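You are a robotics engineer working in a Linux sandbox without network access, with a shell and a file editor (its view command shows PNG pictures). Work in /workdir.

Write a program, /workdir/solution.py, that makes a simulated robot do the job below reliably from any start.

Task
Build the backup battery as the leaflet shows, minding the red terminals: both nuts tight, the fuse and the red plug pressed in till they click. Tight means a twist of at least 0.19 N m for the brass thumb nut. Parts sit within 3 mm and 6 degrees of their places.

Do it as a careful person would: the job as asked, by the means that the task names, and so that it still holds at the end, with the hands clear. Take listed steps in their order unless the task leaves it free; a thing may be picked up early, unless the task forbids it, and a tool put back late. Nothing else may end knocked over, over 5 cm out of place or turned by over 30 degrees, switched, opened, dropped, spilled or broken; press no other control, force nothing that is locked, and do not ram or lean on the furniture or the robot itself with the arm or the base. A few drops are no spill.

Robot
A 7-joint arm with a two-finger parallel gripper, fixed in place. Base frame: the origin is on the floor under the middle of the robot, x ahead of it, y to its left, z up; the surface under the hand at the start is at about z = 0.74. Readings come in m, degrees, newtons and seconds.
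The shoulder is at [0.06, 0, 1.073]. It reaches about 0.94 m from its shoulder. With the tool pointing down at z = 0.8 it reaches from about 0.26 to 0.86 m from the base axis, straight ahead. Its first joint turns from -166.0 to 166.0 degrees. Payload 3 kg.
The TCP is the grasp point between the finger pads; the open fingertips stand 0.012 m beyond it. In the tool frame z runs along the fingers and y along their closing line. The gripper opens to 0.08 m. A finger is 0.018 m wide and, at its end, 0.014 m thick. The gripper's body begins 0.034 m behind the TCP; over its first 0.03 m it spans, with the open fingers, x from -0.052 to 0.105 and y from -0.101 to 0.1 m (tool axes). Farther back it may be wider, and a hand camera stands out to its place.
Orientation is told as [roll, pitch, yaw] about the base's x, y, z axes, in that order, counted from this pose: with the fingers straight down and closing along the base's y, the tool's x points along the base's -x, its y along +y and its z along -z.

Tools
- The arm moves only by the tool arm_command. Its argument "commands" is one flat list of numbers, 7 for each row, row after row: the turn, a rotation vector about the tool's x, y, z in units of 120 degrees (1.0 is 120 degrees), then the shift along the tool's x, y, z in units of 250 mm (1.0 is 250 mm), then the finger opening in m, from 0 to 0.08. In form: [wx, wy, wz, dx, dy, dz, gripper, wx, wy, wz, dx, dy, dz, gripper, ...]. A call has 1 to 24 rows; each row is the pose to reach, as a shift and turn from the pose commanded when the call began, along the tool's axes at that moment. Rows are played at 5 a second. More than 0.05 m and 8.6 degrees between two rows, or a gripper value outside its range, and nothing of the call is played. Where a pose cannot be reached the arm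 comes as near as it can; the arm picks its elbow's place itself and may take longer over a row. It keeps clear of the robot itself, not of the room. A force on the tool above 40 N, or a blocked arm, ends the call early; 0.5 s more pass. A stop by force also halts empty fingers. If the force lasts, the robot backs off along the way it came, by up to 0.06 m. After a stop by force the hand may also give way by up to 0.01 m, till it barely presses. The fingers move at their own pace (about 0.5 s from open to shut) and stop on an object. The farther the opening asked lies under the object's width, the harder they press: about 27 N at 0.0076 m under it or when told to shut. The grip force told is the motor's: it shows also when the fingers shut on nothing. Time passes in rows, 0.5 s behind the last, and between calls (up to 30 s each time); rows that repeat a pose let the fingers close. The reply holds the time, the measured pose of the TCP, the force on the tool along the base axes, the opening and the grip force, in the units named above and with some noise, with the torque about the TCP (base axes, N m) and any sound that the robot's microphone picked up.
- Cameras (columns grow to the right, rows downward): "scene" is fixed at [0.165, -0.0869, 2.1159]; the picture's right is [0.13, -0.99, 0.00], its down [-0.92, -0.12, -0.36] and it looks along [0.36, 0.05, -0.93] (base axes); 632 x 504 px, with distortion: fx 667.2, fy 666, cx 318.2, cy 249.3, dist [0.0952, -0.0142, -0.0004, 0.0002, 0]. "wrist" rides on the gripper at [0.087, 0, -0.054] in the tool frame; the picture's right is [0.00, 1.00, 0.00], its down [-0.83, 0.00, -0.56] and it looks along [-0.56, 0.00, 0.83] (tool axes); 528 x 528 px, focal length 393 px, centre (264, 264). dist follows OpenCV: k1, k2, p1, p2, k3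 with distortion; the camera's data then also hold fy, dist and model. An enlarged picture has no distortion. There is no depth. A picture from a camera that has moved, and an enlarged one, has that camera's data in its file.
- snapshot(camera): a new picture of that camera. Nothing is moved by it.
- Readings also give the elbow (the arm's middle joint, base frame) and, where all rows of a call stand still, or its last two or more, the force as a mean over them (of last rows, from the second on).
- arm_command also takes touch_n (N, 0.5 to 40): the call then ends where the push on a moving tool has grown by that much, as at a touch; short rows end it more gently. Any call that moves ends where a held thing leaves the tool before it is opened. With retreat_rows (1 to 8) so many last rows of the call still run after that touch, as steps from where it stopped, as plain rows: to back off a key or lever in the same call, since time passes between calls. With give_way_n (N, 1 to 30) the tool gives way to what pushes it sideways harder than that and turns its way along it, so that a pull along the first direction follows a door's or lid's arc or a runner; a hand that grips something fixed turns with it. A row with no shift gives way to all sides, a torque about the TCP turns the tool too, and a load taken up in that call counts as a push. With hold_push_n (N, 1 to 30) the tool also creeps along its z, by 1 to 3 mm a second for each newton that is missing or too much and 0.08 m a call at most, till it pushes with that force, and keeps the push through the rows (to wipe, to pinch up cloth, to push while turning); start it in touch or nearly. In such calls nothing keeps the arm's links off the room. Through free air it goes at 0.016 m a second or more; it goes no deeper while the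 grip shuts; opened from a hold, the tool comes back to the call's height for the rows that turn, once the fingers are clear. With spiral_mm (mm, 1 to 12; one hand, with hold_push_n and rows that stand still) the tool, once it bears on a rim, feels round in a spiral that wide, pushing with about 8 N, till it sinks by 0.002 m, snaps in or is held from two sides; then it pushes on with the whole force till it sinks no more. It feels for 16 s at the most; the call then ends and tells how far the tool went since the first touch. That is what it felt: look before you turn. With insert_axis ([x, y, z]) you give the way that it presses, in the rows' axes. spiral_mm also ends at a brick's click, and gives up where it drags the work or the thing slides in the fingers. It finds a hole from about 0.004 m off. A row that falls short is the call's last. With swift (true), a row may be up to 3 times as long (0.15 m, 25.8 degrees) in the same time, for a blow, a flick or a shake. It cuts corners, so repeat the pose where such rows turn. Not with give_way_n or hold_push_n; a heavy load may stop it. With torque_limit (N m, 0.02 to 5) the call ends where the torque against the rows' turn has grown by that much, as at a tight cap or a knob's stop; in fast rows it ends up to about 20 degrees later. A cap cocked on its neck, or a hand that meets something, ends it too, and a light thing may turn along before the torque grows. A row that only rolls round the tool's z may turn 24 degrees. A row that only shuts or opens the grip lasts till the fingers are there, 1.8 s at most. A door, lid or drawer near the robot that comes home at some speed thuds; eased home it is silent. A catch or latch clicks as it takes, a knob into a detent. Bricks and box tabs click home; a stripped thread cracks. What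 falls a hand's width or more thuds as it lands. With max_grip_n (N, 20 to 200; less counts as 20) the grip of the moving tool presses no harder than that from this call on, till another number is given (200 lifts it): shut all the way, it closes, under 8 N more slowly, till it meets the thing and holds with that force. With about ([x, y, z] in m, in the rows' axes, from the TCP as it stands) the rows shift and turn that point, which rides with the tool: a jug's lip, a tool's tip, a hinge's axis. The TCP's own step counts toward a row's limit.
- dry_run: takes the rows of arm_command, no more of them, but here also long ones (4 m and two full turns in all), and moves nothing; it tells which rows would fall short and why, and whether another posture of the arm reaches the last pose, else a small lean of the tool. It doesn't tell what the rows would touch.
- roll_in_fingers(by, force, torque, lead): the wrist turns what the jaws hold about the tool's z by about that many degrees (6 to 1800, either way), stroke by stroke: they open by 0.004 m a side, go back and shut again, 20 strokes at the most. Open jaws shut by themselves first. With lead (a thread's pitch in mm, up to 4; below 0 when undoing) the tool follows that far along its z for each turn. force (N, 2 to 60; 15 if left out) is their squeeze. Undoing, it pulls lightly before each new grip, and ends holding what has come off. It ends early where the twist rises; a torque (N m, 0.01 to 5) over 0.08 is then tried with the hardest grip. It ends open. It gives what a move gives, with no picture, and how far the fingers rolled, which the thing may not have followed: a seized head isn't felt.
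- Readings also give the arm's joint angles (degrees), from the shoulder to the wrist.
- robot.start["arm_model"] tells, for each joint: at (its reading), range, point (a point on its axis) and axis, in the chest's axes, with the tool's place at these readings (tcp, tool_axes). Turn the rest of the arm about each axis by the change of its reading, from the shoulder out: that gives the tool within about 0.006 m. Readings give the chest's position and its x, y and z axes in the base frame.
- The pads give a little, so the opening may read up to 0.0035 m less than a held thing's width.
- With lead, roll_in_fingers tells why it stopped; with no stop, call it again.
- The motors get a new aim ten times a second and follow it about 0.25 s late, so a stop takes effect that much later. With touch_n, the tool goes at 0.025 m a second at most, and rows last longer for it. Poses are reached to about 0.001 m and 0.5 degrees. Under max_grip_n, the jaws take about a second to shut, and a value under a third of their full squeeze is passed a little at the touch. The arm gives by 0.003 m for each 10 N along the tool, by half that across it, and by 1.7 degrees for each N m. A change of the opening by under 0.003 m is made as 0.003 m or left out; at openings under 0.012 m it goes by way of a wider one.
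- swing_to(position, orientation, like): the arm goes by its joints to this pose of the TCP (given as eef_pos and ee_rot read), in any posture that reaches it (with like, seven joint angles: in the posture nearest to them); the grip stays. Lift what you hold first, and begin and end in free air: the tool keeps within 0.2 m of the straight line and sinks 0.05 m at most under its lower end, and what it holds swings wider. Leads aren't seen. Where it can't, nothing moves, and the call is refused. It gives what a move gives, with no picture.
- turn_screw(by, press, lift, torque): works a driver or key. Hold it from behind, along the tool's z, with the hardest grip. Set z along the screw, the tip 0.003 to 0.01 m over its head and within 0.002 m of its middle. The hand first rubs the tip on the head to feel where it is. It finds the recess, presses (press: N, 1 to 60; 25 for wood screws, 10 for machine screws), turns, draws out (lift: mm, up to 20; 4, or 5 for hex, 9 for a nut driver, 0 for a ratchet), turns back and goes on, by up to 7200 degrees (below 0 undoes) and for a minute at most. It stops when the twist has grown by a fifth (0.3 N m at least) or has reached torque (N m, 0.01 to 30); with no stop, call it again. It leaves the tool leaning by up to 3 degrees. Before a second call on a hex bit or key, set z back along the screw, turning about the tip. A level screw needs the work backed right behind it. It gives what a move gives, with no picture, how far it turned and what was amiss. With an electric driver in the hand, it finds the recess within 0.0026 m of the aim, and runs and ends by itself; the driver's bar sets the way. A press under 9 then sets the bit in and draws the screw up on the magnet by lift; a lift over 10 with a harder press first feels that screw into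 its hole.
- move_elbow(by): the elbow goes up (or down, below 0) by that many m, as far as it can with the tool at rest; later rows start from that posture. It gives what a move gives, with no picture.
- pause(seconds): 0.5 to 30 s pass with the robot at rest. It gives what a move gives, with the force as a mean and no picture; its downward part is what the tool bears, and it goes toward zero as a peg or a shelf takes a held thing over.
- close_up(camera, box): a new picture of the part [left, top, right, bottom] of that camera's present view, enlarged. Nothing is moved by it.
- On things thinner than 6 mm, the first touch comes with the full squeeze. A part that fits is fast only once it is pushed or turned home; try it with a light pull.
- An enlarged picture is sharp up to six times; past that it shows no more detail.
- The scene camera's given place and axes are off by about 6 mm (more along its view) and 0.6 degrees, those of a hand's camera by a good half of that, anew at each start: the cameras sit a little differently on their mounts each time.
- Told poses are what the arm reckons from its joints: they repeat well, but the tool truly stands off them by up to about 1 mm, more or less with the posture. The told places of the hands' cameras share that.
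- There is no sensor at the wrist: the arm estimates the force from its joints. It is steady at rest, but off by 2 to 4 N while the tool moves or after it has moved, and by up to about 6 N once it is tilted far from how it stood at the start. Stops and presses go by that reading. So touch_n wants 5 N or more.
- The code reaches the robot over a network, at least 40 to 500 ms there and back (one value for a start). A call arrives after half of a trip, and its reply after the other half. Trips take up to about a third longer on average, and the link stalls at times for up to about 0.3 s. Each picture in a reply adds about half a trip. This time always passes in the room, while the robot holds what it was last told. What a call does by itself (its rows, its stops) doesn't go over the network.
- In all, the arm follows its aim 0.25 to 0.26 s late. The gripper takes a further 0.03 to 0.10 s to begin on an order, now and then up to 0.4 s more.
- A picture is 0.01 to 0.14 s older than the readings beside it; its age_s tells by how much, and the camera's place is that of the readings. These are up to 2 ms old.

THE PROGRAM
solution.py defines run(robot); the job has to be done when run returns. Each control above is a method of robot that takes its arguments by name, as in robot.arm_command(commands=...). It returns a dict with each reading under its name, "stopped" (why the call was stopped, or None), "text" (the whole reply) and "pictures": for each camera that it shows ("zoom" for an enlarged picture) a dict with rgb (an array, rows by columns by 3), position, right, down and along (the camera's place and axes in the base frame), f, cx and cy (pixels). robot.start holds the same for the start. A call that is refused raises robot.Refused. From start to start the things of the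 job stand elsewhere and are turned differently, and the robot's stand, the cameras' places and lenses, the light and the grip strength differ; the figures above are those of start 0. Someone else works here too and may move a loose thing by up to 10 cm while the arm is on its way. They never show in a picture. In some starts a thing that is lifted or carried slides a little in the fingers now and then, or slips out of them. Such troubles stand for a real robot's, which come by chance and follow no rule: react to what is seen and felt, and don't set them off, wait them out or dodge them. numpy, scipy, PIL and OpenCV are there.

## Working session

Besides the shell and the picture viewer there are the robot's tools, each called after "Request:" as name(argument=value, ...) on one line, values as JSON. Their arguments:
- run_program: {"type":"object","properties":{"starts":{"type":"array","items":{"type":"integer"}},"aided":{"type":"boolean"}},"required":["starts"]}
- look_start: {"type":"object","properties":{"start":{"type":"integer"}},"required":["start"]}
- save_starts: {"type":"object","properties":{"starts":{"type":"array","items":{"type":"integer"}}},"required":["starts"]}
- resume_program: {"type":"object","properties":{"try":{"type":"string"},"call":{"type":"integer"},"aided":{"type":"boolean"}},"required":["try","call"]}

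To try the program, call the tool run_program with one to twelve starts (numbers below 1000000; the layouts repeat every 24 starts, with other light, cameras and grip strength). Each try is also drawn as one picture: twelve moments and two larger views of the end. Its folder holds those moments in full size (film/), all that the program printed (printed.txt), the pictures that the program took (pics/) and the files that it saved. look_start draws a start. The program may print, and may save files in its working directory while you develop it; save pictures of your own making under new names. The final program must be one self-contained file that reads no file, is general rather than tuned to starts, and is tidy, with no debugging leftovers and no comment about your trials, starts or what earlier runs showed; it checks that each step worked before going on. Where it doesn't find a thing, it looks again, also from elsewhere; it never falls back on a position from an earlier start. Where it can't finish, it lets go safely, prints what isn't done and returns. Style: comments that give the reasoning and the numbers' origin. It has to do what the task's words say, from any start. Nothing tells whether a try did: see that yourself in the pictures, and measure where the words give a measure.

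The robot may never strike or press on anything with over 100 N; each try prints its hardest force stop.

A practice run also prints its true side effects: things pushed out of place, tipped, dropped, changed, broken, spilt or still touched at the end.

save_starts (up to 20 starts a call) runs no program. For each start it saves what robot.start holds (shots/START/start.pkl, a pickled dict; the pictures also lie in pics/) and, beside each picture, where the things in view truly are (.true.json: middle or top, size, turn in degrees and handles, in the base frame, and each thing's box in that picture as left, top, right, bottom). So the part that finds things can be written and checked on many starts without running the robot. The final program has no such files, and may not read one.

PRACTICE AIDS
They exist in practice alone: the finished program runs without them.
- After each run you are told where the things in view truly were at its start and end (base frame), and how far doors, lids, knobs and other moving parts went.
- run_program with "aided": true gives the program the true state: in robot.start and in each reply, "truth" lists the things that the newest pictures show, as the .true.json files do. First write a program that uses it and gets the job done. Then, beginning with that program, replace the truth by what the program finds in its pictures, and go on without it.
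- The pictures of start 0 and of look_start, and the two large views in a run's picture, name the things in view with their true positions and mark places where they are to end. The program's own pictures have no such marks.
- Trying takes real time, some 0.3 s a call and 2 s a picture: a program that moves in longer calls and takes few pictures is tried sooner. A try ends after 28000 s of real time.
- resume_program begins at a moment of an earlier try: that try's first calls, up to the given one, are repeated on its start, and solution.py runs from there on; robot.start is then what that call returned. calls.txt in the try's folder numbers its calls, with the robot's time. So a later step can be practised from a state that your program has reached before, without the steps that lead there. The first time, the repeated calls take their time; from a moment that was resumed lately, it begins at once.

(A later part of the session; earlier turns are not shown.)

```bash
cd /workdir && cat src/e_search.py src/f_hand.py src/g_arm.py
```

```text
# ---------------------------------------------------------------- finding things

def agreement(shape, poses, views, rivals=1.0):
    """For each pose, the area (m^2, over the views) whose colours speak for it less the area that
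    speaks against it, and the whole area that would show. What the things painted into the views
    explain is taken off, unless rivals is 0."""
    points, colours, shown = shape.patches
    layer = np.array([SURFACE_NUMBER[c] for c in colours])
    score, area = np.zeros(len(poses)), np.zeros(len(poses))
    for view in views:
        local = inv(view.camera) @ poses
        R, t = local[:, :3, :3], local[:, :3, 3]
        toward = -((R @ shape.centre + t)[:, None] @ R)[:, 0]
        square, seen = view.lookup(points @ R.transpose(0, 2, 1) + t[:, None])
        weight = shown[(toward @ DIRECTIONS.T).argmax(1)] * seen
        fit = view.likeness.ravel()[layer * view.depth.size + square] - rivals * view.claim.ravel()[square]
        score += (weight * fit.clip(-1)).sum(1)
        area += weight.sum(1)
    return score, area


def nearest_views(views, point, count):
    """The views that show the point from nearest by, as far as it is in plain sight."""
    def merit(view):
        local = apply(inv(view.camera), point + 25 * MM * spiral(12))
        return view.lookup(local)[1].mean() ** 2 * view.f / np.linalg.norm(local[0])
    return sorted(views, key=merit, reverse=True)[:count]


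def leads(shape, views, grid, allowed):
    """Places in the grid, best first, where all views that see them show the shape's main colour."""
    _, colours, shown = shape.patches
    colour = max(set(colours), key=lambda c: shown[:, colours == c].sum() / SURFACES[c][0] ** 0.5)
    votes, voters = np.zeros(grid.shape[:3]), np.full(grid.shape[:3], 0.7)
    for view in views:
        square, seen = view.lookup(apply(inv(view.camera), grid))
        votes += seen * (view.likeness[SURFACE_NUMBER[colour]] - view.claim).clip(0).ravel()[square]
        voters += seen
    step = grid[1, 0, 0, 0] - grid[0, 0, 0, 0]
    evidence = ndimage.gaussian_filter((votes / voters) ** 2, max(0.6, 0.2 * shape.radius / step), mode="constant")
    evidence *= allowed[..., None]
    peaks = (evidence == ndimage.maximum_filter(evidence, 2 * int(0.7 * shape.radius / step) + 1)) & (evidence > 0.02)
    return grid[peaks][np.argsort(-evidence[peaks])]


def laid(shape, R, xy, lift):
    """Poses with these turns, the middle over xy and the lowest point lift above the table."""
    height = TABLE + lift - (R[:, 2] @ shape.tips.T).min(1)
    return pose(R, np.column_stack([xy, height]) - R @ shape.centre)


def search(shape, views, lead, rng, rests):
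    """Poses near the lead that the colours agree with, best first: random poses on the rests to begin
    with, then the best ten, of as many rests as may be, are each improved by ever smaller changes."""
    n, chains, brood = 1500, 10, 30
    rest = rng.integers(len(rests), size=n)
    R = turn(rng.uniform(-np.pi, np.pi, (n, 1)) * UP) @ rests[rest]
    xy = lead[:2] + rng.normal(size=(n, 2)) * 0.25 * shape.radius
    lift = (lead[2] - TABLE + (R[:, 2] @ shape.tips.T).min(1) + rng.normal(size=n) * 5 * MM).clip(0)
    lift *= rng.random(n) < 0.3
    order = np.argsort(-agreement(shape, laid(shape, R, xy, lift), views)[0])[:150]
    repeats = np.tril(rest[order] == rest[order, None]).sum(1)
    best = order[np.argsort(repeats, kind="stable")[:chains]]
    for size in np.geomspace(1, 0.1, 14):
        R, xy, lift = (np.repeat(a[best], brood, 0) for a in (R, xy, lift))
        change = rng.normal(size=(len(R), 6)) * size * (rng.random((len(R), 6)) < (0.3, 0.3, 0.7, 0.7, 0.7, 0.3))
        change[::brood] = 0
        R = turn(change[:, :3] * 0.3) @ R
        xy, lift = xy + change[:, 3:5] * 0.2 * shape.radius, (lift + change[:, 5] * 0.2 * shape.radius).clip(0)
        score = agreement(shape, laid(shape, R, xy, lift), views)[0]
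        best = score.reshape(chains, brood).argmax(1) + brood * np.arange(chains)
    return laid(shape, R, xy, lift)[best[np.argsort(-score[best])]]


def rested(thing, rests):
    """The pose of the thing put flat on the table on the nearest of its rests, and the turn that takes."""
    up = rests[(rests[:, 2] @ thing.T[2, :3]).argmax(), 2]
    R = tipping(thing.T[:3, :3] @ up, UP) @ thing.T[:3, :3]
    return laid(thing.shape, R[None], thing.middle[None, :2], 0)[0], angle_between(up, thing.T[2, :3])


def settle(thing, views, others, rests, spreads):
    """Fit the thing's edges, freely and, if that may be so, as lying flat on the table.
    Returns the share of its edges that were found."""
    free = adjust([thing], views, others, spreads, ANYHOW)[0]
    T, tilt = rested(thing, rests)
    if tilt < 25 and thing.lift < 5 * MM:
        flat = thing.at(T)
        found = adjust([flat], views, [o for o in others if o is not thing], spreads[-3:], ON_TABLE)[0]
        if found > 0.93 * free:
            thing.T = flat.T
            return found
    return free


def white_of(views):
    """The table top fills most of the pictures and is their brightest wide surface."""
    pixels = np.concatenate([view.rgb[::4, ::4].reshape(-1, 3) for view in views]).astype(np.float32)
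    low, high = np.percentile(pixels[:, 1], (65, 95))
    return np.median(pixels[(pixels[:, 1] >= low) & (pixels[:, 1] <= high)], 0)


def table_margin(views, places):
    """How far inside the table's outline each of a grid of places lies."""
    votes = np.zeros(places.shape[:2])
    for view in views:
        square, seen = view.lookup(apply(inv(view.camera), places))
        bare = view.likeness[[SURFACE_NUMBER["table"], SURFACE_NUMBER["shadow"]]].max(0).ravel()[square] > -0.1
        votes += seen * np.where(bare, 1, -1)
    regions = ndimage.label(ndimage.binary_opening(votes > 0, iterations=2))[0]
    top = regions == np.bincount(regions[regions > 0]).argmax()
    sides = ConvexHull(places[top][:, :2]).equations
    return -(places[..., :2] @ sides[:, :2].T + sides[:, 2]).max(-1)


def landmarks(views):
    """Points in space that two of the views both show."""
    sift, features, points = cv2.SIFT_create(1500), [], [np.zeros((0, 3))]
    for view in views:
        keys, looks = sift.detectAndCompute(cv2.cvtColor(view.rgb, cv2.COLOR_RGB2GRAY), None)
        if len(keys) > 2:
            features.append((view.eye, unit(view.rays([np.add(k.pt, 0.5) for k in keys])), looks))
    for (a, rays_a, looks_a), (b, rays_b, looks_b) in itertools.combinations(features, 2):
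        pairs = [(m.queryIdx, m.trainIdx) for m, second in cv2.BFMatcher().knnMatch(looks_a, looks_b, k=2)
                 if m.distance < 0.8 * second.distance]
        i, j = np.array(pairs, int).reshape(-1, 2).T
        u, v = rays_a[i], rays_b[j]
        n = np.cross(u, v)
        s, t = ((np.cross(b - a, w) * n).sum(1, keepdims=True) / ((n * n).sum(1, keepdims=True) + 1e-12)
                for w in (v, u))
        meet = (np.linalg.norm(a + s * u - b - t * v, axis=1) < 6 * MM) & (np.linalg.norm(n, axis=1) > 0.14)
        points.append((a + s * u)[meet & (np.minimum(s, t)[:, 0] > 0.1)])
    return np.concatenate(points)


def find_leaflet(views):
    """The leaflet, an A3 card that leans back by 30 degrees, from the print on it; None if it isn't seen."""
    points = landmarks(views)
    points = points[(points[:, 2] > TABLE + 0.015) & (points[:, 2] < TABLE + 0.27)]
    if len(points) < 20:
        return None
    attitudes = turn(np.radians(np.arange(0, 360, 0.5))[:, None] * UP) @ rx(-30)
    depths = np.sort(attitudes[:, :, 1] @ points.T, axis=1)
    counts = np.array([np.searchsorted(d, d + 8 * MM) - np.arange(len(d)) for d in depths])
    k, first = np.unravel_index(counts.argmax(), counts.shape)
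    if counts[k, first] < 20:
        return None
    R, local = attitudes[k], points @ attitudes[k]
    local = local[np.abs(local[:, 1] - depths[k, first] - 4 * MM) < 4.1 * MM]
    left, right = np.percentile(local[:, 0], (1, 99))
    middle = R @ ((left + right) / 2, np.median(local[:, 1]), 0)
    # The print spans 385 mm; what wasn't seen of it may lie on either side. The stand is behind the card.
    width = 425 + max(0, 385 - (right - left) / MM)
    return Thing("leaflet", Shape([block("table", 0, 29, width, 60, 0, 305)]),
                 pose(R, middle + R[:, 2] * (TABLE - middle[2]) / R[2, 2]))


# ---------------------------------------------------------------- the hand and its clearance
# In mm and in the tool's axes, from the robot's description and from pictures of the hand.

PAD_MIDDLE, PAD_HALF, TIP = 2.8, 9, 12
FINGER = Shape([block("black", 0, 7.25, 18, 14.5, -6.5, TIP), block("white", 0, 13.5, 21, 15, -15, -6.5),
                block("white", 0, 18.5, 21, 16, -34.5, -15)])
PALM = Shape([block("white", 0, 0, 41, 202, -52, -34.5), block("white", 0, 0, 50, 204, -80, -52),
              block("white", 0, 0, 64, 204, -127, -80), block("black", -36, 0, 32, 36, -85, -46),
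              block("black", 0, 0, 26, 26, -13, 13).moved(pose(ry(-34), (0.093, 0, -0.067))),  # the camera
              block("black", 0, 0, 64, 22, -7, 7).moved(pose(ry(-21), (0.054, 0, -0.085))),  # its strut
              peg("white", 0, 0, 180, -152, -112), peg("white", 0, 0, 130, -280, -152)])
TABLE_TOP = Thing("table", Shape([block("table", 0, 0, 3000, 3000, -100, 0)]), shift(z=TABLE))
FAR = 30 * MM  # clearances are told up to this


def fingers(T, opening):
    return [Thing("finger", FINGER, T @ pose(rz(a)) @ shift(y=opening / 2)) for a in (0, 180)]


def hand(opening):
    return fingers(np.eye(4), opening) + [Thing("palm", PALM, np.eye(4))]


def placed_boxes(boxes, T):
    boxes = boxes @ np.swapaxes(T[..., None, :3, :3], -1, -2)
    boxes[..., 0, :] += T[..., None, :3, 3]
    return boxes


def boxes_of(things):
    return np.concatenate([placed_boxes(thing.shape.boxes, thing.T) for thing in things])


def clearance(poses, moving, fixed, sweep=(0, 0, 0), far=FAR):
    """For each pose, the least gap between the moving things (given in its axes), swept along a
    line, and the fixed ones. Two boxes and a sweep are apart along a normal of two of their edges."""
    poses = np.reshape(poses, (-1, 4, 4))
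    sweep = np.broadcast_to(sweep, (len(poses), 3)) / 2
    moving, fixed = boxes_of(moving), boxes_of(fixed)
    first, second = np.triu_indices(7, 1)
    result = np.full(len(poses), far)
    for start in range(0, len(poses), 200):
        a, s = placed_boxes(moving, poses[start:start + 200]), sweep[start:start + 200]
        a[:, :, 0] += s[:, None]
        reach_a, reach_b = np.abs(a[:, :, 1:]).sum(2) + np.abs(s)[:, None] + far, np.abs(fixed[:, 1:]).sum(1)
        around = ((fixed[:, 0] - reach_b < (a[:, :, 0] + reach_a).max((0, 1)))
                  & (fixed[:, 0] + reach_b > (a[:, :, 0] - reach_a).min((0, 1)))).all(1)
        b, reach_b = fixed[around], reach_b[around]
        i, j, k = np.nonzero((np.abs(a[:, :, None, 0] - b[:, 0]) < reach_a[:, :, None] + reach_b).all(-1))
        edges = np.concatenate([a[i, j, 1:], b[k, 1:], s[i, None]], 1)
        normals = np.cross(edges[:, first], edges[:, second])
        length = np.linalg.norm(normals, axis=2)
        gaps = np.abs(normals @ (a[i, j, 0] - b[k, 0])[..., None])[..., 0]
        gaps -= np.abs(normals @ edges.transpose(0, 2, 1)).sum(2)
        np.minimum.at(result, start + i, np.where(length > 1e-10, gaps / (length + 1e-20), -1).max(1))
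    return result


# ---------------------------------------------------------------- grips
# For each part, the pairs of faces that the pads can take: the turn about the part's z from its y
# to the closing line, the width, the faces' breadth, their lower and upper ends, the heights to
# aim at (all mm), and a cost for the less handy pairs.

FACES = {
    "cell": [(0, 56, 27, 0, 87, (76, 55), 0), (90, 27, 56, 0, 87, (76, 50), 1)],
    "divider": [(0, 16, 2.6, 77, 100, (90,), 0), (90, 2.6, 16, 60, 100, (90,), 1), (0, 55, 2.6, 0, 75, (62,), 2)],
    "link": [(90, 14, 14, 5, 25, (16,), 0), (0, 14, 14, 5, 25, (16,), 0)],
    "lid": [(90, 12, 46, 17, 40, (31,), 0), (0, 48, 12, 17, 40, (31,), 0.3), (0, 70, 40, 0, 16, (8,), 3)],
    "nut": [(a, 25, 12, 4, 17, (10,), 0) for a in (0, 45, 90, 135)],
    "fuse": [(0, 29, 9, 11, 31, (22,), 0), (90, 9, 27, 11, 31, (23,), 0.3)],
    "plug": [(0, 30, 7, 17, 36.5, (27,), 0), (90, 7, 28, 17, 36.5, (28,), 0.3)],
}


class Grips:
    """Tool poses in a part's axes, with the width between the pads and a cost."""

    def __init__(self, poses, widths, costs):
        self.poses, self.widths, self.costs = np.array(poses), np.array(widths), np.array(costs)


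def grips_on(name):
    """All round each pair of faces in steps of 6 degrees, with the pads on the middle or off it."""
    pad = np.array([(x, 0, z + PAD_MIDDLE) for x in np.linspace(-8.5, 8.5, 18) for z in np.linspace(-8.5, 8.5, 18)])
    part = [Thing(name, SHAPES[name], np.eye(4))]
    poses, widths, costs = [], [], []
    for spin, width, breadth, low, high, heights, extra in FACES[name]:
        full = min(breadth, 2 * PAD_HALF) * min(high - low, 2 * PAD_HALF)
        found = []
        for flip, lean, height, back, aside in itertools.product(
                (0, 180), range(-180, 180, 6), heights, (0, 3, 6), (0, -4, 4, -7, 7, -9.5, 9.5)):
            R = ry(lean) @ rz(flip) @ DOWN
            p = np.array([aside, 0, height]) - R[:, 2] * (PAD_MIDDLE + back)
            x, _, z = (pad @ R.T + p).T
            touching = (np.abs(x) < breadth / 2) & (z > low) & (z < high)
            share = min(1, touching.sum() / full)
            # Off the middle only where the part lies low and the tool has to lean over it.
            if share > 0.22 and (aside == 0 or back == 0 and breadth < 15 and 20 < lean * np.sign(aside) < 160):
                cost = 1.5 * (1 - share) + 0.05 * (back + abs(aside)) + 0.02 * (heights[0] - height) + extra
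                found.append((pose(rz(spin)) @ pose(R, p * MM), cost))
        free = clearance([T for T, _ in found], hand((width + 4) * MM), part, far=2 * MM) > 1 * MM
        for T, cost in itertools.compress(found, free):
            poses.append(T)
            widths.append(width * MM)
            costs.append(cost)
    return Grips(poses, widths, costs)


# ---------------------------------------------------------------- moving the arm

class Setback(Exception):
    """Something went amiss that a new look and a new try may mend."""


class Arm:
    GUARD = 10  # N: clear of the 2 to 6 N by which the force is misjudged in motion

    def __init__(self, robot):
        self.robot, self.state, self.kin = robot, robot.start, Kinematics(robot.start)
        self.aim, self.asked = self.T, min(self.opening, 0.08)  # the pose and the opening last commanded
        self.tip = np.zeros(3)  # the point, in the tool's axes, whose place matters most

    @property
    def T(self):
        return pose(Rotation.from_euler("xyz", self.state["ee_rot"], degrees=True).as_matrix() @ DOWN,
                    self.state["eef_pos"])

    @property
    def q(self):
        return np.array(self.state["joint angles"], float)

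    @property
    def opening(self):
        return float(self.state["opening"])

    def call(self, control, aim=None, **arguments):
        """Work one of the robot's controls. Tells whether it ran through without a stop."""
        try:
            self.state = getattr(self.robot, control)(**arguments)
        except self.robot.Refused as refusal:
            raise Setback(f"{control} was refused: {refusal}") from None
        self.aim = self.T if aim is None or self.state["stopped"] else aim
        return not self.state["stopped"]

    def play(self, origin, poses, **options):
        """One row for each pose; origin stands for the pose last commanded."""
        for first in range(0, len(poses), 24):
            local = inv(origin) @ np.array(poses[first:first + 24])
            rows = np.column_stack([np.degrees(rotvec_of(local[:, :3, :3])) / 120, local[:, :3, 3] / 0.25,
                                    np.full(len(local), self.asked)])
            origin = origin @ local[-1]
            if not self.call("arm_command", origin, commands=rows.ravel().tolist(), **options):
                return False
        return True

    def move(self, *goals, step=0.03, **options):
        """Straight from goal to goal, at step (m) a row. The arm stays up to 1 mm off its aim, partly
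        by chance and partly for good, so each move takes out 0.6 of what the last one left at the tip."""
        distance, angle = gap(self.aim, self.T)
        origin = self.T
        if distance < 3 * MM and angle < 0.6:
            origin = shift(*0.6 * (apply(self.T, self.tip) - apply(self.aim, self.tip))) @ self.aim
        poses = [origin]
        for goal in goals:
            start = poses[-1]
            distance, angle = gap(start, goal)
            n = int(max(distance / step, angle / 7)) + 1
            poses += [between(start, goal, (k + 1) / n) for k in range(n)]
        return self.play(origin, poses[1:], **options)

    def feel(self, *goals, force=GUARD):
        """Like move, but slowly, and ending at a touch."""
        return self.move(*goals, step=0.01, touch_n=force)

    def swing(self, T, q):
        return self.call("swing_to", T, position=T[:3, 3].tolist(), like=q.tolist(),
                         orientation=Rotation.from_matrix(T[:3, :3] @ DOWN).as_euler("xyz", degrees=True).tolist())

    def set_jaws(self, opening):
        self.asked = float(np.clip(opening, 0, 0.08))
        self.play(self.aim, [self.aim] * 3)
```

```bash
cd /workdir && cat src/h_bench.py
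```

```text
# ---------------------------------------------------------------- what stands where

class Bench:
    """The things on the table, kept up to date from the hand camera, and the ways between them."""

    def __init__(self, arm):
        self.arm, self.optics, self.rng = arm, Optics(), np.random.default_rng(0)
        self.things = []  # all but the held one
        self.built = []  # those of them that make up the battery so far, the frame first
        self.held = self.in_hand = None
        pictures = arm.robot.start["pictures"]
        self.lens = View(pictures["wrist"], self.optics)
        self.camera = inv(arm.T) @ self.lens.told
        # The fixed camera is aimed at the work, so it tells in which direction to look.
        eye, along = (np.array(pictures["scene"][key], float) for key in ("position", "along"))
        self.ahead = pose(rz(heading(eye + along * (TABLE - eye[2]) / along[2])))
        self.places = apply(self.ahead, np.stack(np.meshgrid(
            np.arange(0.15, 1.1, 0.007), np.arange(-0.7, 0.7, 0.007), [TABLE], indexing="ij"), -1)[:, :, 0])
        self.margin = None  # how far inside the table's edge the places lie

    def named(self, name):
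        return [thing for thing in self.things if thing.name == name]

    def obstacles(self, *ignored):
        return [TABLE_TOP] + [thing for thing in self.things if thing not in ignored]

    def carried(self):
        return hand(self.arm.opening) + ([self.held.at(self.in_hand)] if self.held else [])

    # ---- getting about

    def loft(self, T, q, floor):
        """The way up from T till nothing hangs lower than floor over the table: straight up as far as
        the arm reaches, then drawn in toward the robot. Returns two poses and the last one's posture."""
        rise = max(0, TABLE + floor - min(apply(T, thing.corners)[:, 2].min() for thing in self.carried()))
        straight = pose(p=np.linspace(rise, 0, 12)[:, None] * UP) @ T
        drawn = pose(p=rise * UP - np.arange(0, 0.3, 0.02)[:, None] * unit(T[:3, 3] * (1, 1, 0))) @ T
        first = straight[self.arm.kin.solve(straight, q)[1].argmax()]
        postures, reached = self.arm.kin.solve(drawn, q, relax=0.2)
        return first, drawn[reached.argmax()], postures[reached.argmax()]

    def clear_between(self, *poses):
        poses = np.array(poses)
        return clearance(poses[:-1], self.carried(), self.obstacles(), np.diff(poses[:, :3, 3], axis=0)).min() > 0

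    def travel(self, T, q):
        """Up, across by the joints, and down to T: as low as leaves 25 mm of room all the way."""
        arm = self.arm
        distance, angle = gap(arm.T, T)
        if distance < 0.06 and angle < 15 and np.abs(arm.q - q).max() < 40 and self.clear_between(arm.T, T):
            return self.go(T)
        for floor, detour in ((0.13, 0), (0.19, 0), (0.25, 0), (0.25, 0.1), (0.3, 0.15)):
            (a0, a1, qa), (b0, b1, qb) = self.loft(arm.T, arm.q, floor), self.loft(T, q, floor)
            stops = [(b1, qb)]
            if detour:
                half = arm.kin.forward((qa + qb) / 2)[0][0]
                half[:3, 3] = unit(half[:3, 3] * (1, 1, 0)) * (0.62 - detour) + UP * max(a1[2, 3], b1[2, 3])
                postures, reached = arm.kin.solve(half, (qa + qb) / 2)
                stops = [(half, postures[0])] * int(reached[0]) + stops
            corners = [qa] + [posture for _, posture in stops]
            way = arm.kin.forward(np.concatenate([np.linspace(*leg, 30) for leg in itertools.pairwise(corners)]))[0]
            if clearance(way, self.carried(), self.obstacles()).min() < 25 * MM or not self.clear_between(b1, b0, T):
                continue
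            if gap(arm.T, a1)[0] > 5 * MM:
                self.go(a0, a1)
            try:
                for stop in stops:
                    if not arm.swing(*stop):
                        raise Setback(arm.state["stopped"])
            except Setback:
                self.check_hold()
                continue
            return self.go(b0, T)
        raise Setback("no free way")

    def go(self, *goals):
        done = self.arm.move(*goals)
        self.check_hold()
        if not done:
            raise Setback(f"stopped on the way: {self.arm.state['stopped']}")

    def check_hold(self):
        """Shut fingers that have closed up have lost their part."""
        if self.held and self.arm.opening < 0.3 * self.held.shape.size.min():
            raise Setback(f"the {self.held.name} has slipped out")

    # ---- taking pictures

    def look(self, *details, wide=True):
        """A picture from where the hand is, and enlarged ones round each of the sets of points."""
        T, robot, side = self.arm.T, self.arm.robot, self.lens.size[0]
        cover = fingers(T, self.arm.opening) + ([self.held.at(T @ self.in_hand)] if self.held else [])
        pictures = [robot.snapshot(camera="wrist")["pictures"]["wrist"]] if wide else []
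        for points in details:
            uv = self.lens.pixels(apply(inv(T @ self.camera @ self.optics.mount), points)).clip(0, side)
            size = np.clip(np.ptp(uv, axis=0).max() * 1.1 + 30, side / 5, side)
            corner = np.clip((uv.min(0) + uv.max(0) - size) / 2, 0, side - size)
            if size < 0.8 * side or not pictures:
                box = np.r_[corner, corner + size].clip(0, side).tolist()
                pictures.append(robot.close_up(camera="wrist", box=box)["pictures"]["zoom"])
        return [View(picture, self.optics, cover) for picture in pictures]

    def vantage(self, point, distance, views=(), lowest=0.0):
        """Go where the camera has the point in plain sight, from another side than the views had."""
        R = np.array([rz(yaw) @ ry(lean) @ DOWN for yaw in range(0, 360, 20) for lean in (-12, 4, 20)] * 2)
        sight = self.camera[:3, :3] @ unit((0, -0.15, 1))  # above the picture's middle, clear of the fingers
        ranges = np.repeat((distance, distance + 0.07), len(R) // 2)
        eyes = point - R @ sight * ranges[:, None]
        poses = pose(R, eyes - R @ self.camera[:3, 3])
        q, usable = self.arm.kin.postures(poses)
        usable &= (clearance(poses, self.carried(), self.obstacles()) > 28 * MM) & (poses[:, 2, 3] > TABLE + lowest)
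        if not usable.any():
            raise Setback("no place to look from")
        others = [thing for thing in self.things if np.linalg.norm(thing.middle - point) > 15 * MM]
        cost = np.abs(q - self.arm.q).max(1) / 200 + 10 * ranges + 1000 * ~usable
        for k in np.nonzero(usable)[0]:
            cost[k] += 4 * hidden(point + 12 * MM * DIRECTIONS[:100:8], eyes[k], others).mean()
            cost[k] -= min([angle_between(eyes[k] - point, view.eye - point) for view in views] + [50]) / 25
        self.travel(poses[cost.argmin()], q[cost.argmin()])

    def sweep(self):
        """Pictures of the whole working area, on two arcs well above the leaflet's top (1 m)."""
        views = []
        for radius, height, lean, order in ((0.5, 1.17, 14, 1), (0.68, 1.14, 8, -1)):
            for azimuth in range(-40, 41, 20)[::order]:
                T = self.ahead @ pose(rz(azimuth)) @ pose(ry(lean) @ DOWN, (radius, 0, height))
                q, reached = self.arm.kin.postures(T)
                if reached[0]:
                    self.travel(T, q[0])
                    views += self.look()
        return views

    # ---- finding things

    def paint(self, views, *ignored):
        for view in views:
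            view.paint(thing for thing in self.things if thing not in ignored)

    def locate(self, thing, views, lead, rests, guesses=(), spreads=(3, 2, 1.2)):
        """Give the thing the best pose near the lead. Returns how well the colours (-1 to 1) and the
        edges (0 to 1) bear that out. The views have to be painted without it."""
        poses = list(guesses)
        for T in search(thing.shape, views, lead, self.rng, rests):
            if len(poses) < 4 and all(gap(T, other)[1] > 40 for other in poses):
                poses.append(T)
        others, results = [other for other in self.things if other is not thing], []
        for T in poses:
            trial = thing.at(T)
            edges = settle(trial, views, others, rests, spreads)
            score, area = (a[0] for a in agreement(thing.shape, trial.T[None], views))
            results.append((edges * score, score / (area + 1e-9), edges, trial.T))
        _, colours, edges, thing.T = max(results, key=lambda result: result[0])
        return colours, edges

    def seek(self, thing, views, rests, top=0.06):
        """Look for the thing anywhere on the table, up to top over it. The views have to be painted."""
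        grid = self.places[:, :, None] + np.arange(0.007, top, 0.014)[:, None] * UP
        finds = []
        for lead in leads(thing.shape, views, grid, self.margin > 0.02)[:4]:
            thing.views = nearest_views(views, lead, 4)
            colours, edges = self.locate(thing, thing.views, lead, rests)
            if colours > 0.2 and edges > 0.25:
                finds.append((colours * edges, thing.T, thing.views))
                if colours > 0.5 and edges > 0.38:
                    break
        if finds:
            _, thing.T, thing.views = max(finds, key=lambda find: find[0])
            for view in views:
                view.add(thing)
        return bool(finds)

    def gather(self, views, *names):
        for name in names:
            thing = Thing(name, SHAPES[name], np.eye(4))
            if self.seek(thing, views, RESTS[name]):
                self.things.append(thing)

    def survey(self):
        """Find everything. Large things come first, so that their pixels can't pass for small ones."""
        views = self.sweep()
        self.optics.white = white_of(views)
        self.things = [find_leaflet(views)]
        self.paint(views)
        self.margin = table_margin(views, self.places)
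        self.gather(views, "frame", *["cell"] * 4)
        self.built = self.named("frame")
        views += self.calibrate(views)
        self.things[0] = find_leaflet(views) or self.things[0]
        self.paint(views)
        # The dividers hide each other and their rack, so all four are looked for as one.
        pieces = [Thing("rack", SHAPES["rack"], np.eye(4))] + [Thing("divider", SHAPES["divider"], T) for T in RACK_SLOTS]
        whole = Thing("rack", joined(pieces, np.eye(4)), np.eye(4))
        if self.seek(whole, views, STANDING):
            for piece in pieces:
                piece.T, piece.views = whole.T @ piece.T, list(whole.views)
            self.things += pieces
        self.gather(views, "lid", "fuse", "plug", *["link"] * 3, "stand", "rail", "holder", "nut", "nut")

    def calibrate(self, views):
        """Fit the camera's mount: only with the right one does the frame stand still from all sides."""
        frame, close = self.built[0], []
        for _ in range(5):
            self.vantage(frame.middle, 0.3, close, lowest=0.22)
            close += self.look()
        marks = [frame] + self.named("cell")
        for thing in marks:
            thing.T = rested(thing, RESTS[thing.name])[0]
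        adjust(marks, close + views, self.things, (4, 2.5, 1.5, 1, 0.7), ON_TABLE, calibrate=True)
        frame.views = close
        return close

    # ---- keeping up to date

    def shows(self, thing, views):
        """How well the painted views' colours bear the thing out, -1 to 1; None if they hardly see it."""
        score, area = (a[0] for a in agreement(thing.shape, thing.T[None], views, rivals=0))
        return score / area if area > 0.4 * np.median(thing.shape.patches[2].sum(1)) else None

    def recover(self, thing):
        """Find a thing that isn't where it was: look round its old place, then everywhere."""
        if thing in self.built:
            thing = Thing("battery", joined(self.built, self.built[0].T), self.built[0].T)
        old, sought = thing.T, self.built if thing.name == "battery" else [thing]
        views = []
        for everywhere in (False, True):
            if everywhere:
                views = self.sweep()
            else:
                for _ in range(3):
                    self.vantage(apply(old, thing.shape.centre), 0.36, views, lowest=0.2)
                    views += self.look()
            self.paint(views, *sought)
            if self.seek(thing, views, RESTS.get(thing.name, STANDING), top=0.21):
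                if thing.name == "battery":
                    self.shift_battery(thing.T)
                return
        thing.T = old
        raise Setback(f"the {thing.name} is nowhere to be seen")

    def shift_battery(self, T):
        change = T @ inv(self.built[0].T)
        for thing in self.built:
            thing.T = change @ thing.T

    def check_around(self, view, *ignored):
        """Someone may have moved things: whatever the view should show and doesn't is looked for."""
        self.paint([view])
        for thing in self.things:
            if thing.name != "leaflet" and thing not in self.built[1:] + list(ignored):
                fit = self.shows(thing, [view])
                if fit is not None and fit < 0:
                    self.recover(thing)
                    raise Setback(f"a {thing.name} had been moved")

    def inspect(self, part):
        """Fit a loose part closely from where the hand hovers."""
        views, old = self.look(part.corners), part.T
        self.check_around(views[0], part)
        self.paint(views + part.views, part)
        settle(part, views, self.things, RESTS[part.name], (4, 2, 1))
        if (self.shows(part, views) or -1) < 0.15:
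            part.T = old
            self.recover(part)
            raise Setback(f"the {part.name} had been moved")
        part.views = views + (part.views[:3] if gap(old, part.T)[0] < 4 * MM else [])
        self.fit = self.locate(part, part.views, part.middle, RESTS[part.name], [part.T], (2, 1.2, 0.7))
        part.T = min((part.T @ twin for twin in TWINS[part.name]), key=lambda T: gap(T, old)[1])

    def sight_load(self, views):
        """Fit the held part in the fingers. The pads square it up, but it may slide and swivel on them."""
        load, T = views[0].cover[-1], self.arm.T
        edges = adjust([load], views, self.things, (3, 1.5, 0.8, 0.5), (1, 10, 3, 4, 0.6, 4), T[:3, :3])[0]
        self.fit = edges
        self.in_hand = inv(T) @ load.T
        self.arm.tip = self.in_hand[:3, 3]

    def sight_battery(self, views, seat):
        """Fit the frame and the parts that the seat goes by. The slack in height and tilt takes up the
        arm's own error in this posture, so that the fit is true as seen from the hand."""
        frame = self.built[0]
        fitted = frame.at(rested(frame, STANDING)[0])
        others = [thing for thing in self.things if thing is not frame]
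        edges = adjust([fitted], views, others, (3, 1.5, 0.8, 0.5), (0.15, 0.15, 5, 5, 5, 0.6))[0]
        self.shift_battery(fitted.T)
        self.fit = [edges]
        for k in seat.on:
            if k:
                self.fit += adjust([self.built[k]], views, self.things, (1, 0.6, 0.4), (0.3, 0.3, 0.7, 0.6, 0.6, 0.3))
```

```bash
cd /workdir && cat src/i_plan.py src/j_job.py exp/devrun.py exp/hooks.py tmp/x.py exp/dev.py exp/load.py build.py
```

```text
# ---------------------------------------------------------------- the leaflet's steps

class Seat:
    """Where a part belongs: its pose in the frame's axes (mm), the earlier parts that it fits to
    (0 is the frame, 1 the first cell put in, and so on), and the gate: how far over the seat it first
    meets them. aside is how far it keeps off a pillar till it is past that pillar's top."""

    def __init__(self, label, name, place, on, gate, spin=0, aside=0):
        self.label, self.name, self.on, self.gate, self.aside = label, name, on, gate * MM, aside * MM
        self.T = pose(rz(spin), np.array(place) * MM)


CELL_GATE, DIVIDER_GATE = 42.5 - FLOOR, FLOOR + 88 - RIB_TOP
LINK_Z, LID_Z, LINK_GATE = FLOOR + DISC_TOP, PILLAR_TOP + LID_TOP, POST_TOP - DISC_TOP
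SEATS = [
    Seat("the frame", "frame", (0, 0, 0), (), 0),
    # Cells 1 and 3 have their red terminals at the back, then cells 2 and 4 have them in front.
    Seat("cell 1", "cell", (-1.5 * PITCH, 0, FLOOR), (0,), CELL_GATE, aside=2.5),
    Seat("cell 3", "cell", (0.5 * PITCH, 0, FLOOR), (0,), CELL_GATE),
    Seat("cell 2", "cell", (-0.5 * PITCH, 0, FLOOR), (0,), CELL_GATE, spin=180),
    Seat("cell 4", "cell", (1.5 * PITCH, 0, FLOOR), (0,), CELL_GATE, spin=180, aside=-1.8),
    Seat("the left divider", "divider", (-PITCH, 0, RIB_TOP), (1, 3), DIVIDER_GATE),
    Seat("the middle divider", "divider", (0, 0, RIB_TOP), (3, 2), DIVIDER_GATE),
    Seat("the right divider", "divider", (PITCH, 0, RIB_TOP), (2, 4), DIVIDER_GATE),
    Seat("the rear link", "link", (0, POST_Y, LINK_Z), (3, 2), LINK_GATE),
    Seat("the left front link", "link", (-PITCH, -POST_Y, LINK_Z), (1, 3), LINK_GATE),
    Seat("the right front link", "link", (PITCH, -POST_Y, LINK_Z), (2, 4), LINK_GATE),
    Seat("the lid", "lid", (0, 0, PILLAR_TOP), (0,), STUD_TOP - PILLAR_TOP),
    Seat("the left nut", "nut", (-STUD_X, 0, LID_Z), (0,), STUD_TOP - LID_Z),
    Seat("the right nut", "nut", (STUD_X, 0, LID_Z), (0,), STUD_TOP - LID_Z),
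    Seat("the fuse", "fuse", (-SOCKET_X, 0, PILLAR_TOP + FUSE_SEAT - BLADE), (11,), BLADE),
    Seat("the plug", "plug", (SOCKET_X, 0, PILLAR_TOP + PLUG_SEAT - PIN), (11,), PIN),
]


def seat_pose(seat, built):
    """The seat as the parts that it fits to now stand."""
    poses = [built[k].T @ inv(SEATS[k].T) @ seat.T for k in seat.on]
    T = between(poses[0], poses[-1], 0.5)
    return pose(tipping(T[:3, 2], UP) @ T[:3, :3], T[:3, 3])


# ---------------------------------------------------------------- choosing grips

HOVER = 0.09  # from this far over a grip the hand camera has the part in the middle of its picture
PUT_DOWN = {  # the ways that a part stays put on the bare table
    "cell": [np.eye(3), ry(90), ry(-90), rx(90), rx(-90)], "link": [np.eye(3), rx(90), rx(-90)],
    "nut": [np.eye(3), rx(90)], "lid": [rx(28)], "divider": [ry(90), ry(-90)],
    "fuse": [ry(90), ry(-90)], "plug": [ry(108), ry(-108)]}


def ajar(width):
    """The least opening that frees a part; under 12 mm the jaws would go by way of a wider one."""
    return max(width + 5 * MM, 13 * MM)


def way_up(tools):
    """The way out of a grip: as near to straight up as the pads' faces allow."""
    return unit(UP - tools[..., 2:3, 1] * tools[..., :3, 1])


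class Station:
    """A pose of a part, what each grip costs there (inf where it won't do), and the arm's postures."""

    def __init__(self, bench, part, T, grips, seat=None, room=1 * MM):
        self.T, self.seat = T, seat
        self.rise = HOVER
        if seat:  # 12 mm over the top of all that is built
            top = max(thing.corners[:, 2].max() for thing in bench.built)
            self.rise = top + 12 * MM - part.at(T).corners[:, 2].min()
        tools, kin = T @ grips.poses, bench.arm.kin
        self.costs, self.postures = np.full(len(tools), np.inf), np.zeros((len(tools), 7))
        gaps, ways = np.zeros(len(tools)), way_up(tools) * self.rise
        for width in np.unique(grips.widths):
            k = np.nonzero((grips.widths == width) & (tools[:, 2, 2] < -0.15) & (np.abs(tools[:, 2, 1]) < 0.65))[0]
            k = k[clearance(tools[k], hand(ajar(width)), [TABLE_TOP, part.at(T)], ways[k], 2 * MM) > 0]
            gaps[k] = clearance(tools[k], hand(ajar(width)), bench.obstacles(part), ways[k], 7 * MM)
        k = np.nonzero(gaps > room)[0]
        if len(k):
            low, reached = kin.postures(tools[k])
            high, lifted = kin.solve(pose(p=ways[k]) @ tools[k], low, steps=20)
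            lean = np.degrees(np.arccos(-tools[k, 2, 2].clip(-1)))
            cramped = (20 - np.minimum(kin.room(low), kin.room(high))).clip(0) / 14
            cost = (lean / 45) ** 2 + 2 * (1 - gaps[k] / (7 * MM)) ** 2 + 2 * cramped ** 2
            self.costs[k], self.postures[k] = np.where(reached & lifted, cost, np.inf), high


class Planner:
    REGRIP = 4  # the cost of putting a part down and taking it anew

    def __init__(self, bench):
        self.bench, self.grips = bench, {name: grips_on(name) for name in FACES}

    def goals(self, part, seat, grips, **options):
        T = seat_pose(seat, self.bench.built)
        return [Station(self.bench, part, T @ twin, grips, seat, **options) for twin in TWINS[part.name]]

    def layovers(self, part, grips):
        """Stations on the two barest handy spots of the table."""
        bench = self.bench
        places, radius = bench.places[::3, ::3], np.linalg.norm(bench.places[::3, ::3, :2], axis=2)
        free = np.minimum(bench.margin[::3, ::3], 0.15)
        for thing in bench.things:
            if thing is not part:
                outside = np.abs(apply(inv(thing.T), places) - thing.shape.centre) - thing.shape.size / 2
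                free = np.minimum(free, np.linalg.norm(outside.clip(0), axis=2))
        merit = free - 0.3 * np.abs(radius - 0.52) - 0.06 * np.linalg.norm(places - bench.built[0].middle, axis=2)
        stations = []
        for _ in range(2):
            spot = places.reshape(-1, 3)[merit.argmax()]
            merit[np.linalg.norm(places - spot, axis=2) < 0.15] = -1
            for k, rest in enumerate(PUT_DOWN[part.name]):
                if k == 0 or angle_between(rest[2], part.T[2, :3]) < 100:
                    R = np.array([rz(yaw) @ rest for yaw in range(0, 360, 45)])
                    stations += [Station(bench, part, T, grips) for T in laid(part.shape, R, np.tile(spot[:2], (8, 1)), 0)]
        return stations

    def onward(self, goals, layovers, grips):
        """For each station, the cost of the cheapest chain of grips from there to a goal."""
        stations = goals + layovers
        left = np.r_[np.zeros(len(goals)), np.full(len(layovers), np.inf)]
        costs = np.array([station.costs for station in stations])
        for _ in range(3):
            arriving = (costs + left[:, None]).min(0) + grips.costs
            left = np.minimum(left, (costs + arriving).min(1) + self.REGRIP)
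        return stations, costs + left[:, None]

    def plan(self, parts, seat):
        """Which of the parts to take, with which grip, and the station to take it to; None if none will do."""
        grips = self.grips[seat.name]
        goals = self.goals(parts[0], seat, grips)
        starts = [Station(self.bench, part, part.T, grips) for part in parts]
        stations, costs = self.onward(goals, [], grips)
        totals = np.array([start.costs for start in starts])[:, None] + grips.costs + costs
        if totals.min() > 2 * self.REGRIP:
            stations, costs = self.onward(goals, self.layovers(parts[0], grips), grips)
            totals = np.array([start.costs for start in starts])[:, None] + grips.costs + costs
        if np.isfinite(totals.min()):
            p, s, g = np.unravel_index(totals.argmin(), totals.shape)
            self.cost = totals.min()
            return parts[p], Grips(grips.poses[[g]], grips.widths[[g]], [0]), stations[s]


# ---------------------------------------------------------------- the job

class Job:
    def __init__(self, robot):
        self.arm = Arm(robot)
        self.bench = Bench(self.arm)
        self.planner = Planner(self.bench)

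    def take(self, part, grip):
        """Hover over the part, look, go down and grip it."""
        arm, bench = self.arm, self.bench
        G, width = grip.poses[0], grip.widths[0]
        tool, station = part.T @ G, Station(bench, part, part.T, grip)
        arm.set_jaws(max(width + 14 * MM, 0.05))
        bench.travel(pose(p=way_up(tool) * HOVER) @ tool, station.postures[0])
        bench.inspect(part)
        tool = part.T @ G
        if np.isinf(Station(bench, part, part.T, grip, room=0.5 * MM).costs[0]) or gap(arm.T, tool)[1] > 20:
            raise Setback(f"the {part.name} lies otherwise than it seemed")
        way = way_up(tool)
        openings = [ajar(width) + extra * MM for extra in (0, 3, 6, 10)]
        gaps = [clearance(tool, hand(o), bench.obstacles(part)[1:], way * HOVER, 3 * MM)[0] for o in openings]
        arm.set_jaws(max(o for o, g in zip(openings, gaps) if g >= gaps[0] - 0.1 * MM))
        bench.go(pose(p=way * 0.04) @ tool)
        if not (arm.feel(pose(p=way * 0.006) @ tool) and arm.feel(tool)):
            arm.move(pose(p=way * HOVER) @ tool)
            raise Setback(f"the fingers met something on the way to the {part.name}")
        arm.set_jaws(0)
        if not -5 * MM < arm.opening - width < 2 * MM:
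            arm.set_jaws(ajar(width) + 3 * MM)
            arm.move(pose(p=way * HOVER) @ tool)
            raise Setback(f"the grip on the {part.name} failed")
        bench.things.remove(part)
        bench.held, bench.in_hand, part.views = part, inv(G), []
        arm.feel(shift(z=0.02) @ tool)
        bench.go(pose(p=way * HOVER) @ tool)

    def load_corners(self):
        return self.bench.held.at(self.arm.T @ self.bench.in_hand).corners

    def let_go(self, width):
        arm, bench = self.arm, self.bench
        part, part.T = bench.held, arm.T @ bench.in_hand
        arm.set_jaws(ajar(width))
        bench.things.append(part)
        bench.held, arm.tip = None, np.zeros(3)
        way = way_up(arm.aim)
        arm.feel(pose(p=way * 0.025) @ arm.aim)
        bench.go(pose(p=way * (HOVER - 0.025)) @ arm.aim)

    def put_down(self, station, width):
        arm, bench = self.arm, self.bench
        bench.sight_load(bench.look(self.load_corners(), wide=False))
        grip = Grips([inv(bench.in_hand)], [width], [0])
        tool = station.T @ grip.poses[0]
        bench.travel(shift(z=HOVER) @ tool, Station(bench, bench.held, station.T, grip, room=0).postures[0])
        bench.sight_load(bench.look(self.load_corners(), wide=False))
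        tool = station.T @ inv(bench.in_hand)
        bench.go(shift(z=0.02) @ tool)
        arm.feel(tool)
        self.let_go(width)

    def insert(self, station, width):
        arm, bench, seat = self.arm, self.bench, station.seat
        twin = min(TWINS[seat.name], key=lambda twin: gap(seat_pose(seat, bench.built) @ twin, station.T)[1])

        def tool(up, x=0.0, y=0.0):
            return seat_pose(seat, bench.built) @ shift(x, y, up) @ twin @ inv(bench.in_hand)

        def sight():
            views = bench.look(np.vstack([self.load_corners(), bench.held.at(tool(seat.gate) @ bench.in_hand).corners]))
            bench.sight_load(views)
            bench.sight_battery(views, seat)

        grip = Grips([inv(bench.in_hand)], [width], [0])
        bench.travel(tool(station.rise), Station(bench, bench.held, station.T, grip, seat, room=0).postures[0])
        sight()
        if seat.aside:
            past = (PILLAR_TOP - FLOOR - 10) * MM
            aside = seat.aside * np.cos(np.radians(heading(seat.T[:3, 0])))
            if not arm.feel(tool(past + 0.02, aside), tool(past, aside), tool(past - 0.03, aside / 3)):
                raise Setback("met the pillar")
        if station.rise > seat.gate + 0.025:
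            if not arm.feel(tool(seat.gate + 0.012)):
                raise Setback("met something over the seat")
            sight()
        for attempt in range(5):
            for _ in range(4):
                arm.feel(tool(seat.gate + 0.005))
                arm.feel(tool(seat.gate + 0.0015))
                if np.linalg.norm((arm.T @ bench.in_hand - tool(0) @ bench.in_hand)[:2, 3]) < 0.3 * MM:
                    break
            if arm.feel(tool(seat.gate - 0.005)) and arm.feel(tool(0.006)):
                arm.feel(tool(0))
                break
            arm.move(tool(seat.gate + 0.008))
            sight()
        else:
            raise Setback("it won't go in")
        self.let_go(width)

    def verify(self, part, seat):
        bench = self.bench
        views = bench.look(part.corners)
        bench.sight_battery(views, seat)
        part.T = min((seat_pose(seat, bench.built) @ twin for twin in TWINS[seat.name]), key=lambda T: gap(T, part.T)[1])
        nominal = part.T
        edges = adjust([part], views, bench.things, (2, 1, 0.5), (2, 2, 2, 1.5, 1.5, 1.5))[0]
        self.result = edges, inv(nominal) @ part.T
        part.T = min((part.T @ twin for twin in TWINS[seat.name]), key=lambda T: gap(T, seat_pose(seat, bench.built))[1])
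        bench.built.append(part)

    def install(self, seat):
        bench = self.bench
        for _ in range(8):
            try:
                parts = [part for part in bench.named(seat.name) if part not in bench.built]
                if not parts:
                    views = bench.sweep()
                    bench.paint(views)
                    bench.gather(views, seat.name)
                    continue
                plan = self.planner.plan(parts, seat)
                if plan is None:
                    raise Setback("no grip will do")
                part, grip, station = plan
                self.take(part, grip)
                if station.seat is None:
                    self.put_down(station, grip.widths[0])
                    continue
                self.insert(station, grip.widths[0])
                self.verify(part, seat)
                return True
            except Setback as setback:
                print(f"{seat.label}: {setback}")
                if bench.held:
                    raise
        return False
import os,pickle,time,sys,traceback,copy
exec(open('/workdir/exp/dev.py').read())
np.set_printoptions(precision=2,suppress=True,linewidth=170)
START=os.getcwd().split('start')[-1]
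LOG=open('log.txt','w');T0=time.time();J=[None];NV=[0]
def log(*a): print(f'[{J[0].arm.robot.n if J[0] else 0:4d} {J[0].arm.state["t"] if J[0] else 0:6.1f}]',*a,file=LOG,flush=True)
_print=print
def print(*a,**k):
    if not k: log('PRINT',*a)
    _print(*a,**k)
class Counting:
    def __init__(s,r,start=None,n=0): s.r=r;s.start=start or r.start;s.n=n;s.Refused=r.Refused;s.truth=s.start.get('truth')
    def __getattr__(s,k):
        def f(**a):
            s.n+=1;r=getattr(s.r,k)(**a)
            if r.get('truth'): s.truth=r['truth']
            extra=[l for l in r['text'].split('\n') if l.split(':')[0] not in KNOWN] if k not in('snapshot','close_up') else []
            if r.get('stopped') or extra: log('   !',k,r.get('stopped'),'F',r.get('wrist_force'),'g',r.get('opening'),extra)
            return r
        return f
KNOWN={'t','eef_pos','ee_rot','wrist_force','mean force','torque','opening','grip_force','joint angles','elbow','chest position','chest axes',"joints allow a turn about the tool's z of",'truth'}
def six(D): return f'{D[:3,3]*1e3}mm {np.degrees(rotvec_of(D[:3,:3]))}deg'
def after(cls,name):
    def deco(f):
        old=getattr(cls,name)
        def new(self,*a,**k):
            pre=f(self,*a,**k)
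            if pre is not None: next(pre)
            r=old(self,*a,**k)
            if pre is not None:
                try: pre.send(r)
                except StopIteration: pass
            return r
        setattr(cls,name,new)
    return deco
def save(views,things,others,tag):
    NV[0]+=1;n=f'v{J[0].arm.robot.n:04d}_{tag}'
    cv2.imwrite(n+'.jpg',np.hstack([draw(v,things,others) for v in views[:2]])[...,::-1])
def pic(v): return dict(rgb=v.rgb,position=v.told[:3,3],right=v.told[:3,0],down=v.told[:3,1],along=v.told[:3,2],f=v.f,cx=v.middle[0],cy=v.middle[1])
def checkpoint(job,tag):
    b=job.bench
    pickle.dump(dict(n=job.arm.robot.n,start=job.arm.robot.start,mount=b.optics.mount,white=b.optics.white,margin=b.margin,
      things=[(t.name,t.T,t.shape.size,[(pic(v),[c.T for c in v.cover[:2]]) for v in t.views[:3]] if t not in b.built else []) for t in b.things],built=[b.things.index(t) for t in b.built],asked=job.arm.asked,aim=job.arm.aim),open(f'cp_{tag}.pkl','wb'))
    log('checkpoint',tag,'real',round(time.time()-T0))
def restore(robot,path):
    c=pickle.load(open(path,'rb'));job=Job(Counting(robot,c['start'],c['n']));b=job.bench;J[0]=job
    b.optics.mount,b.optics.white,b.margin=c['mount'],c['white'],c['margin']
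    for name,T,size,views in c['things']:
        b.things.append(Thing(name,SHAPES.get(name) or Shape([block("table",0,29,size[0]/MM,60,0,305)]),T))
        b.things[-1].views=[View(p,b.optics,[Thing('finger',FINGER,T) for T in cov]) for p,cov in views]
    b.built=[b.things[k] for k in c['built']];job.arm.asked=c['asked']
    if robot.start is not c['start']: job.arm.call('pause',c['aim'],seconds=.5)
    return job
@after(Planner,'plan')
def _(s,parts,seat):
    t=time.time();r=yield
    if r:
        part,g,st=r;A=part.T@g.poses[0];B=st.T@g.poses[0]
        log('plan',seat.label,'cost %.1f'%s.cost,'at',part.middle,'w',g.widths[0]*1e3,'tcp',g.poses[0][:3,3]*1e3,'lean %.0f>%.0f'%(angle_between(A[:3,2],-UP),angle_between(B[:3,2],-UP)),'seat' if st.seat else f'table {st.T[:3,3]}','%.1fs'%(time.time()-t))
@after(Bench,'inspect')
def _(s,part):
    old=part.T;yield
    log('  inspect',np.array(s.fit),six(inv(old)@part.T),'lift %.1f tilt %.0f'%(part.lift*1e3,angle_between(part.T[:3,2],UP)));save(part.views,[part],s.things,'insp')
@after(Bench,'sight_load')
def _(s,views):
    old=s.in_hand;yield
    log('  load %.2f'%s.fit,six(inv(old)@s.in_hand),'g',s.arm.opening)
@after(Bench,'sight_battery')
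def _(s,views,seat):
    old=seat_pose(seat,s.built);yield
    log('  battery',np.array(s.fit),six(inv(old)@seat_pose(seat,s.built)));save(views,s.built+views[0].cover[2:],s.things,'bat')
@after(Job,'verify')
def _(s,part,seat):
    yield
    log('VERIFY',seat.label,'%.2f'%s.result[0],six(s.result[1]))
@after(Bench,'survey')
def _(b):
    yield
    log('mount',six(b.optics.mount),' '.join(t.name for t in b.things))
def run(robot):
    job=Job(Counting(robot));J[0]=job
    try:
        job.bench.survey();checkpoint(job,0)
        for k,seat in enumerate(SEATS[1:12],1):
            if not job.install(seat): break
            checkpoint(job,k)
    except Exception: log(traceback.format_exc())
TRUE={'battery frame':'frame','blue battery cell':'cell','green cell divider':'divider','orange cell link':'link','black battery lid':'lid','brass thumb nut':'nut','yellow fuse':'fuse','red isolator plug':'plug','link board':'rail','fuse block':'holder','lid rest':'stand'}
def draw(view,things,others=(),scale=1):
    im=cv2.resize(view.rgb,None,fx=scale,fy=scale,interpolation=cv2.INTER_CUBIC)
    for th in things:
        o=Outline(th,view,.001,others,count=1500)
        if len(o.points):
            for u in o.uv*scale: im[int(u[1]),int(u[0])]=(0,255,0) if th.shape.colours[0]!='green' else (255,0,255)
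    return im
def versus(th,truth):
    c=[t for t in truth if TRUE.get(t['name'])==th.name]
    tilt=angle_between(th.T[:3,2],UP)
    s=f"{th.name:7s} {th.middle.round(3)} yaw {heading(th.T[:3,0]):5.0f} tilt {tilt:4.0f} lift {th.lift*1e3:4.1f}"
    if c:
        t=min(c,key=lambda t:np.linalg.norm(th.middle-t['centre']))
        s+=f" | err {((th.middle-t['centre'])*1e3).round(1)} yaw {t['yaw']:.0f} tilt {t['tilt']}"
    return s
import glob,pickle,sys,os,time
sys.path.insert(0,'/workdir')
from mont import mont
def source(): return ''.join(open(f).read() for f in sorted(glob.glob('/workdir/src/*.py')))
for _f in sorted(glob.glob('/workdir/src/*.py')): exec(compile(open(_f).read(),_f,'exec'))
np.set_printoptions(precision=3,suppress=True,linewidth=160)
"""build.py            -> solution.py from src/
   build.py a.py b.py  -> the same, with development files appended"""
import glob,sys
s=''.join(open(f).read() for f in sorted(glob.glob('/workdir/src/*.py')))
for f in sys.argv[1:]: s+='\n\n'+open(f).read()
compile(s,'solution.py','exec');open('/workdir/solution.py','w').write(s);print(s.count('\n'),'lines')
```

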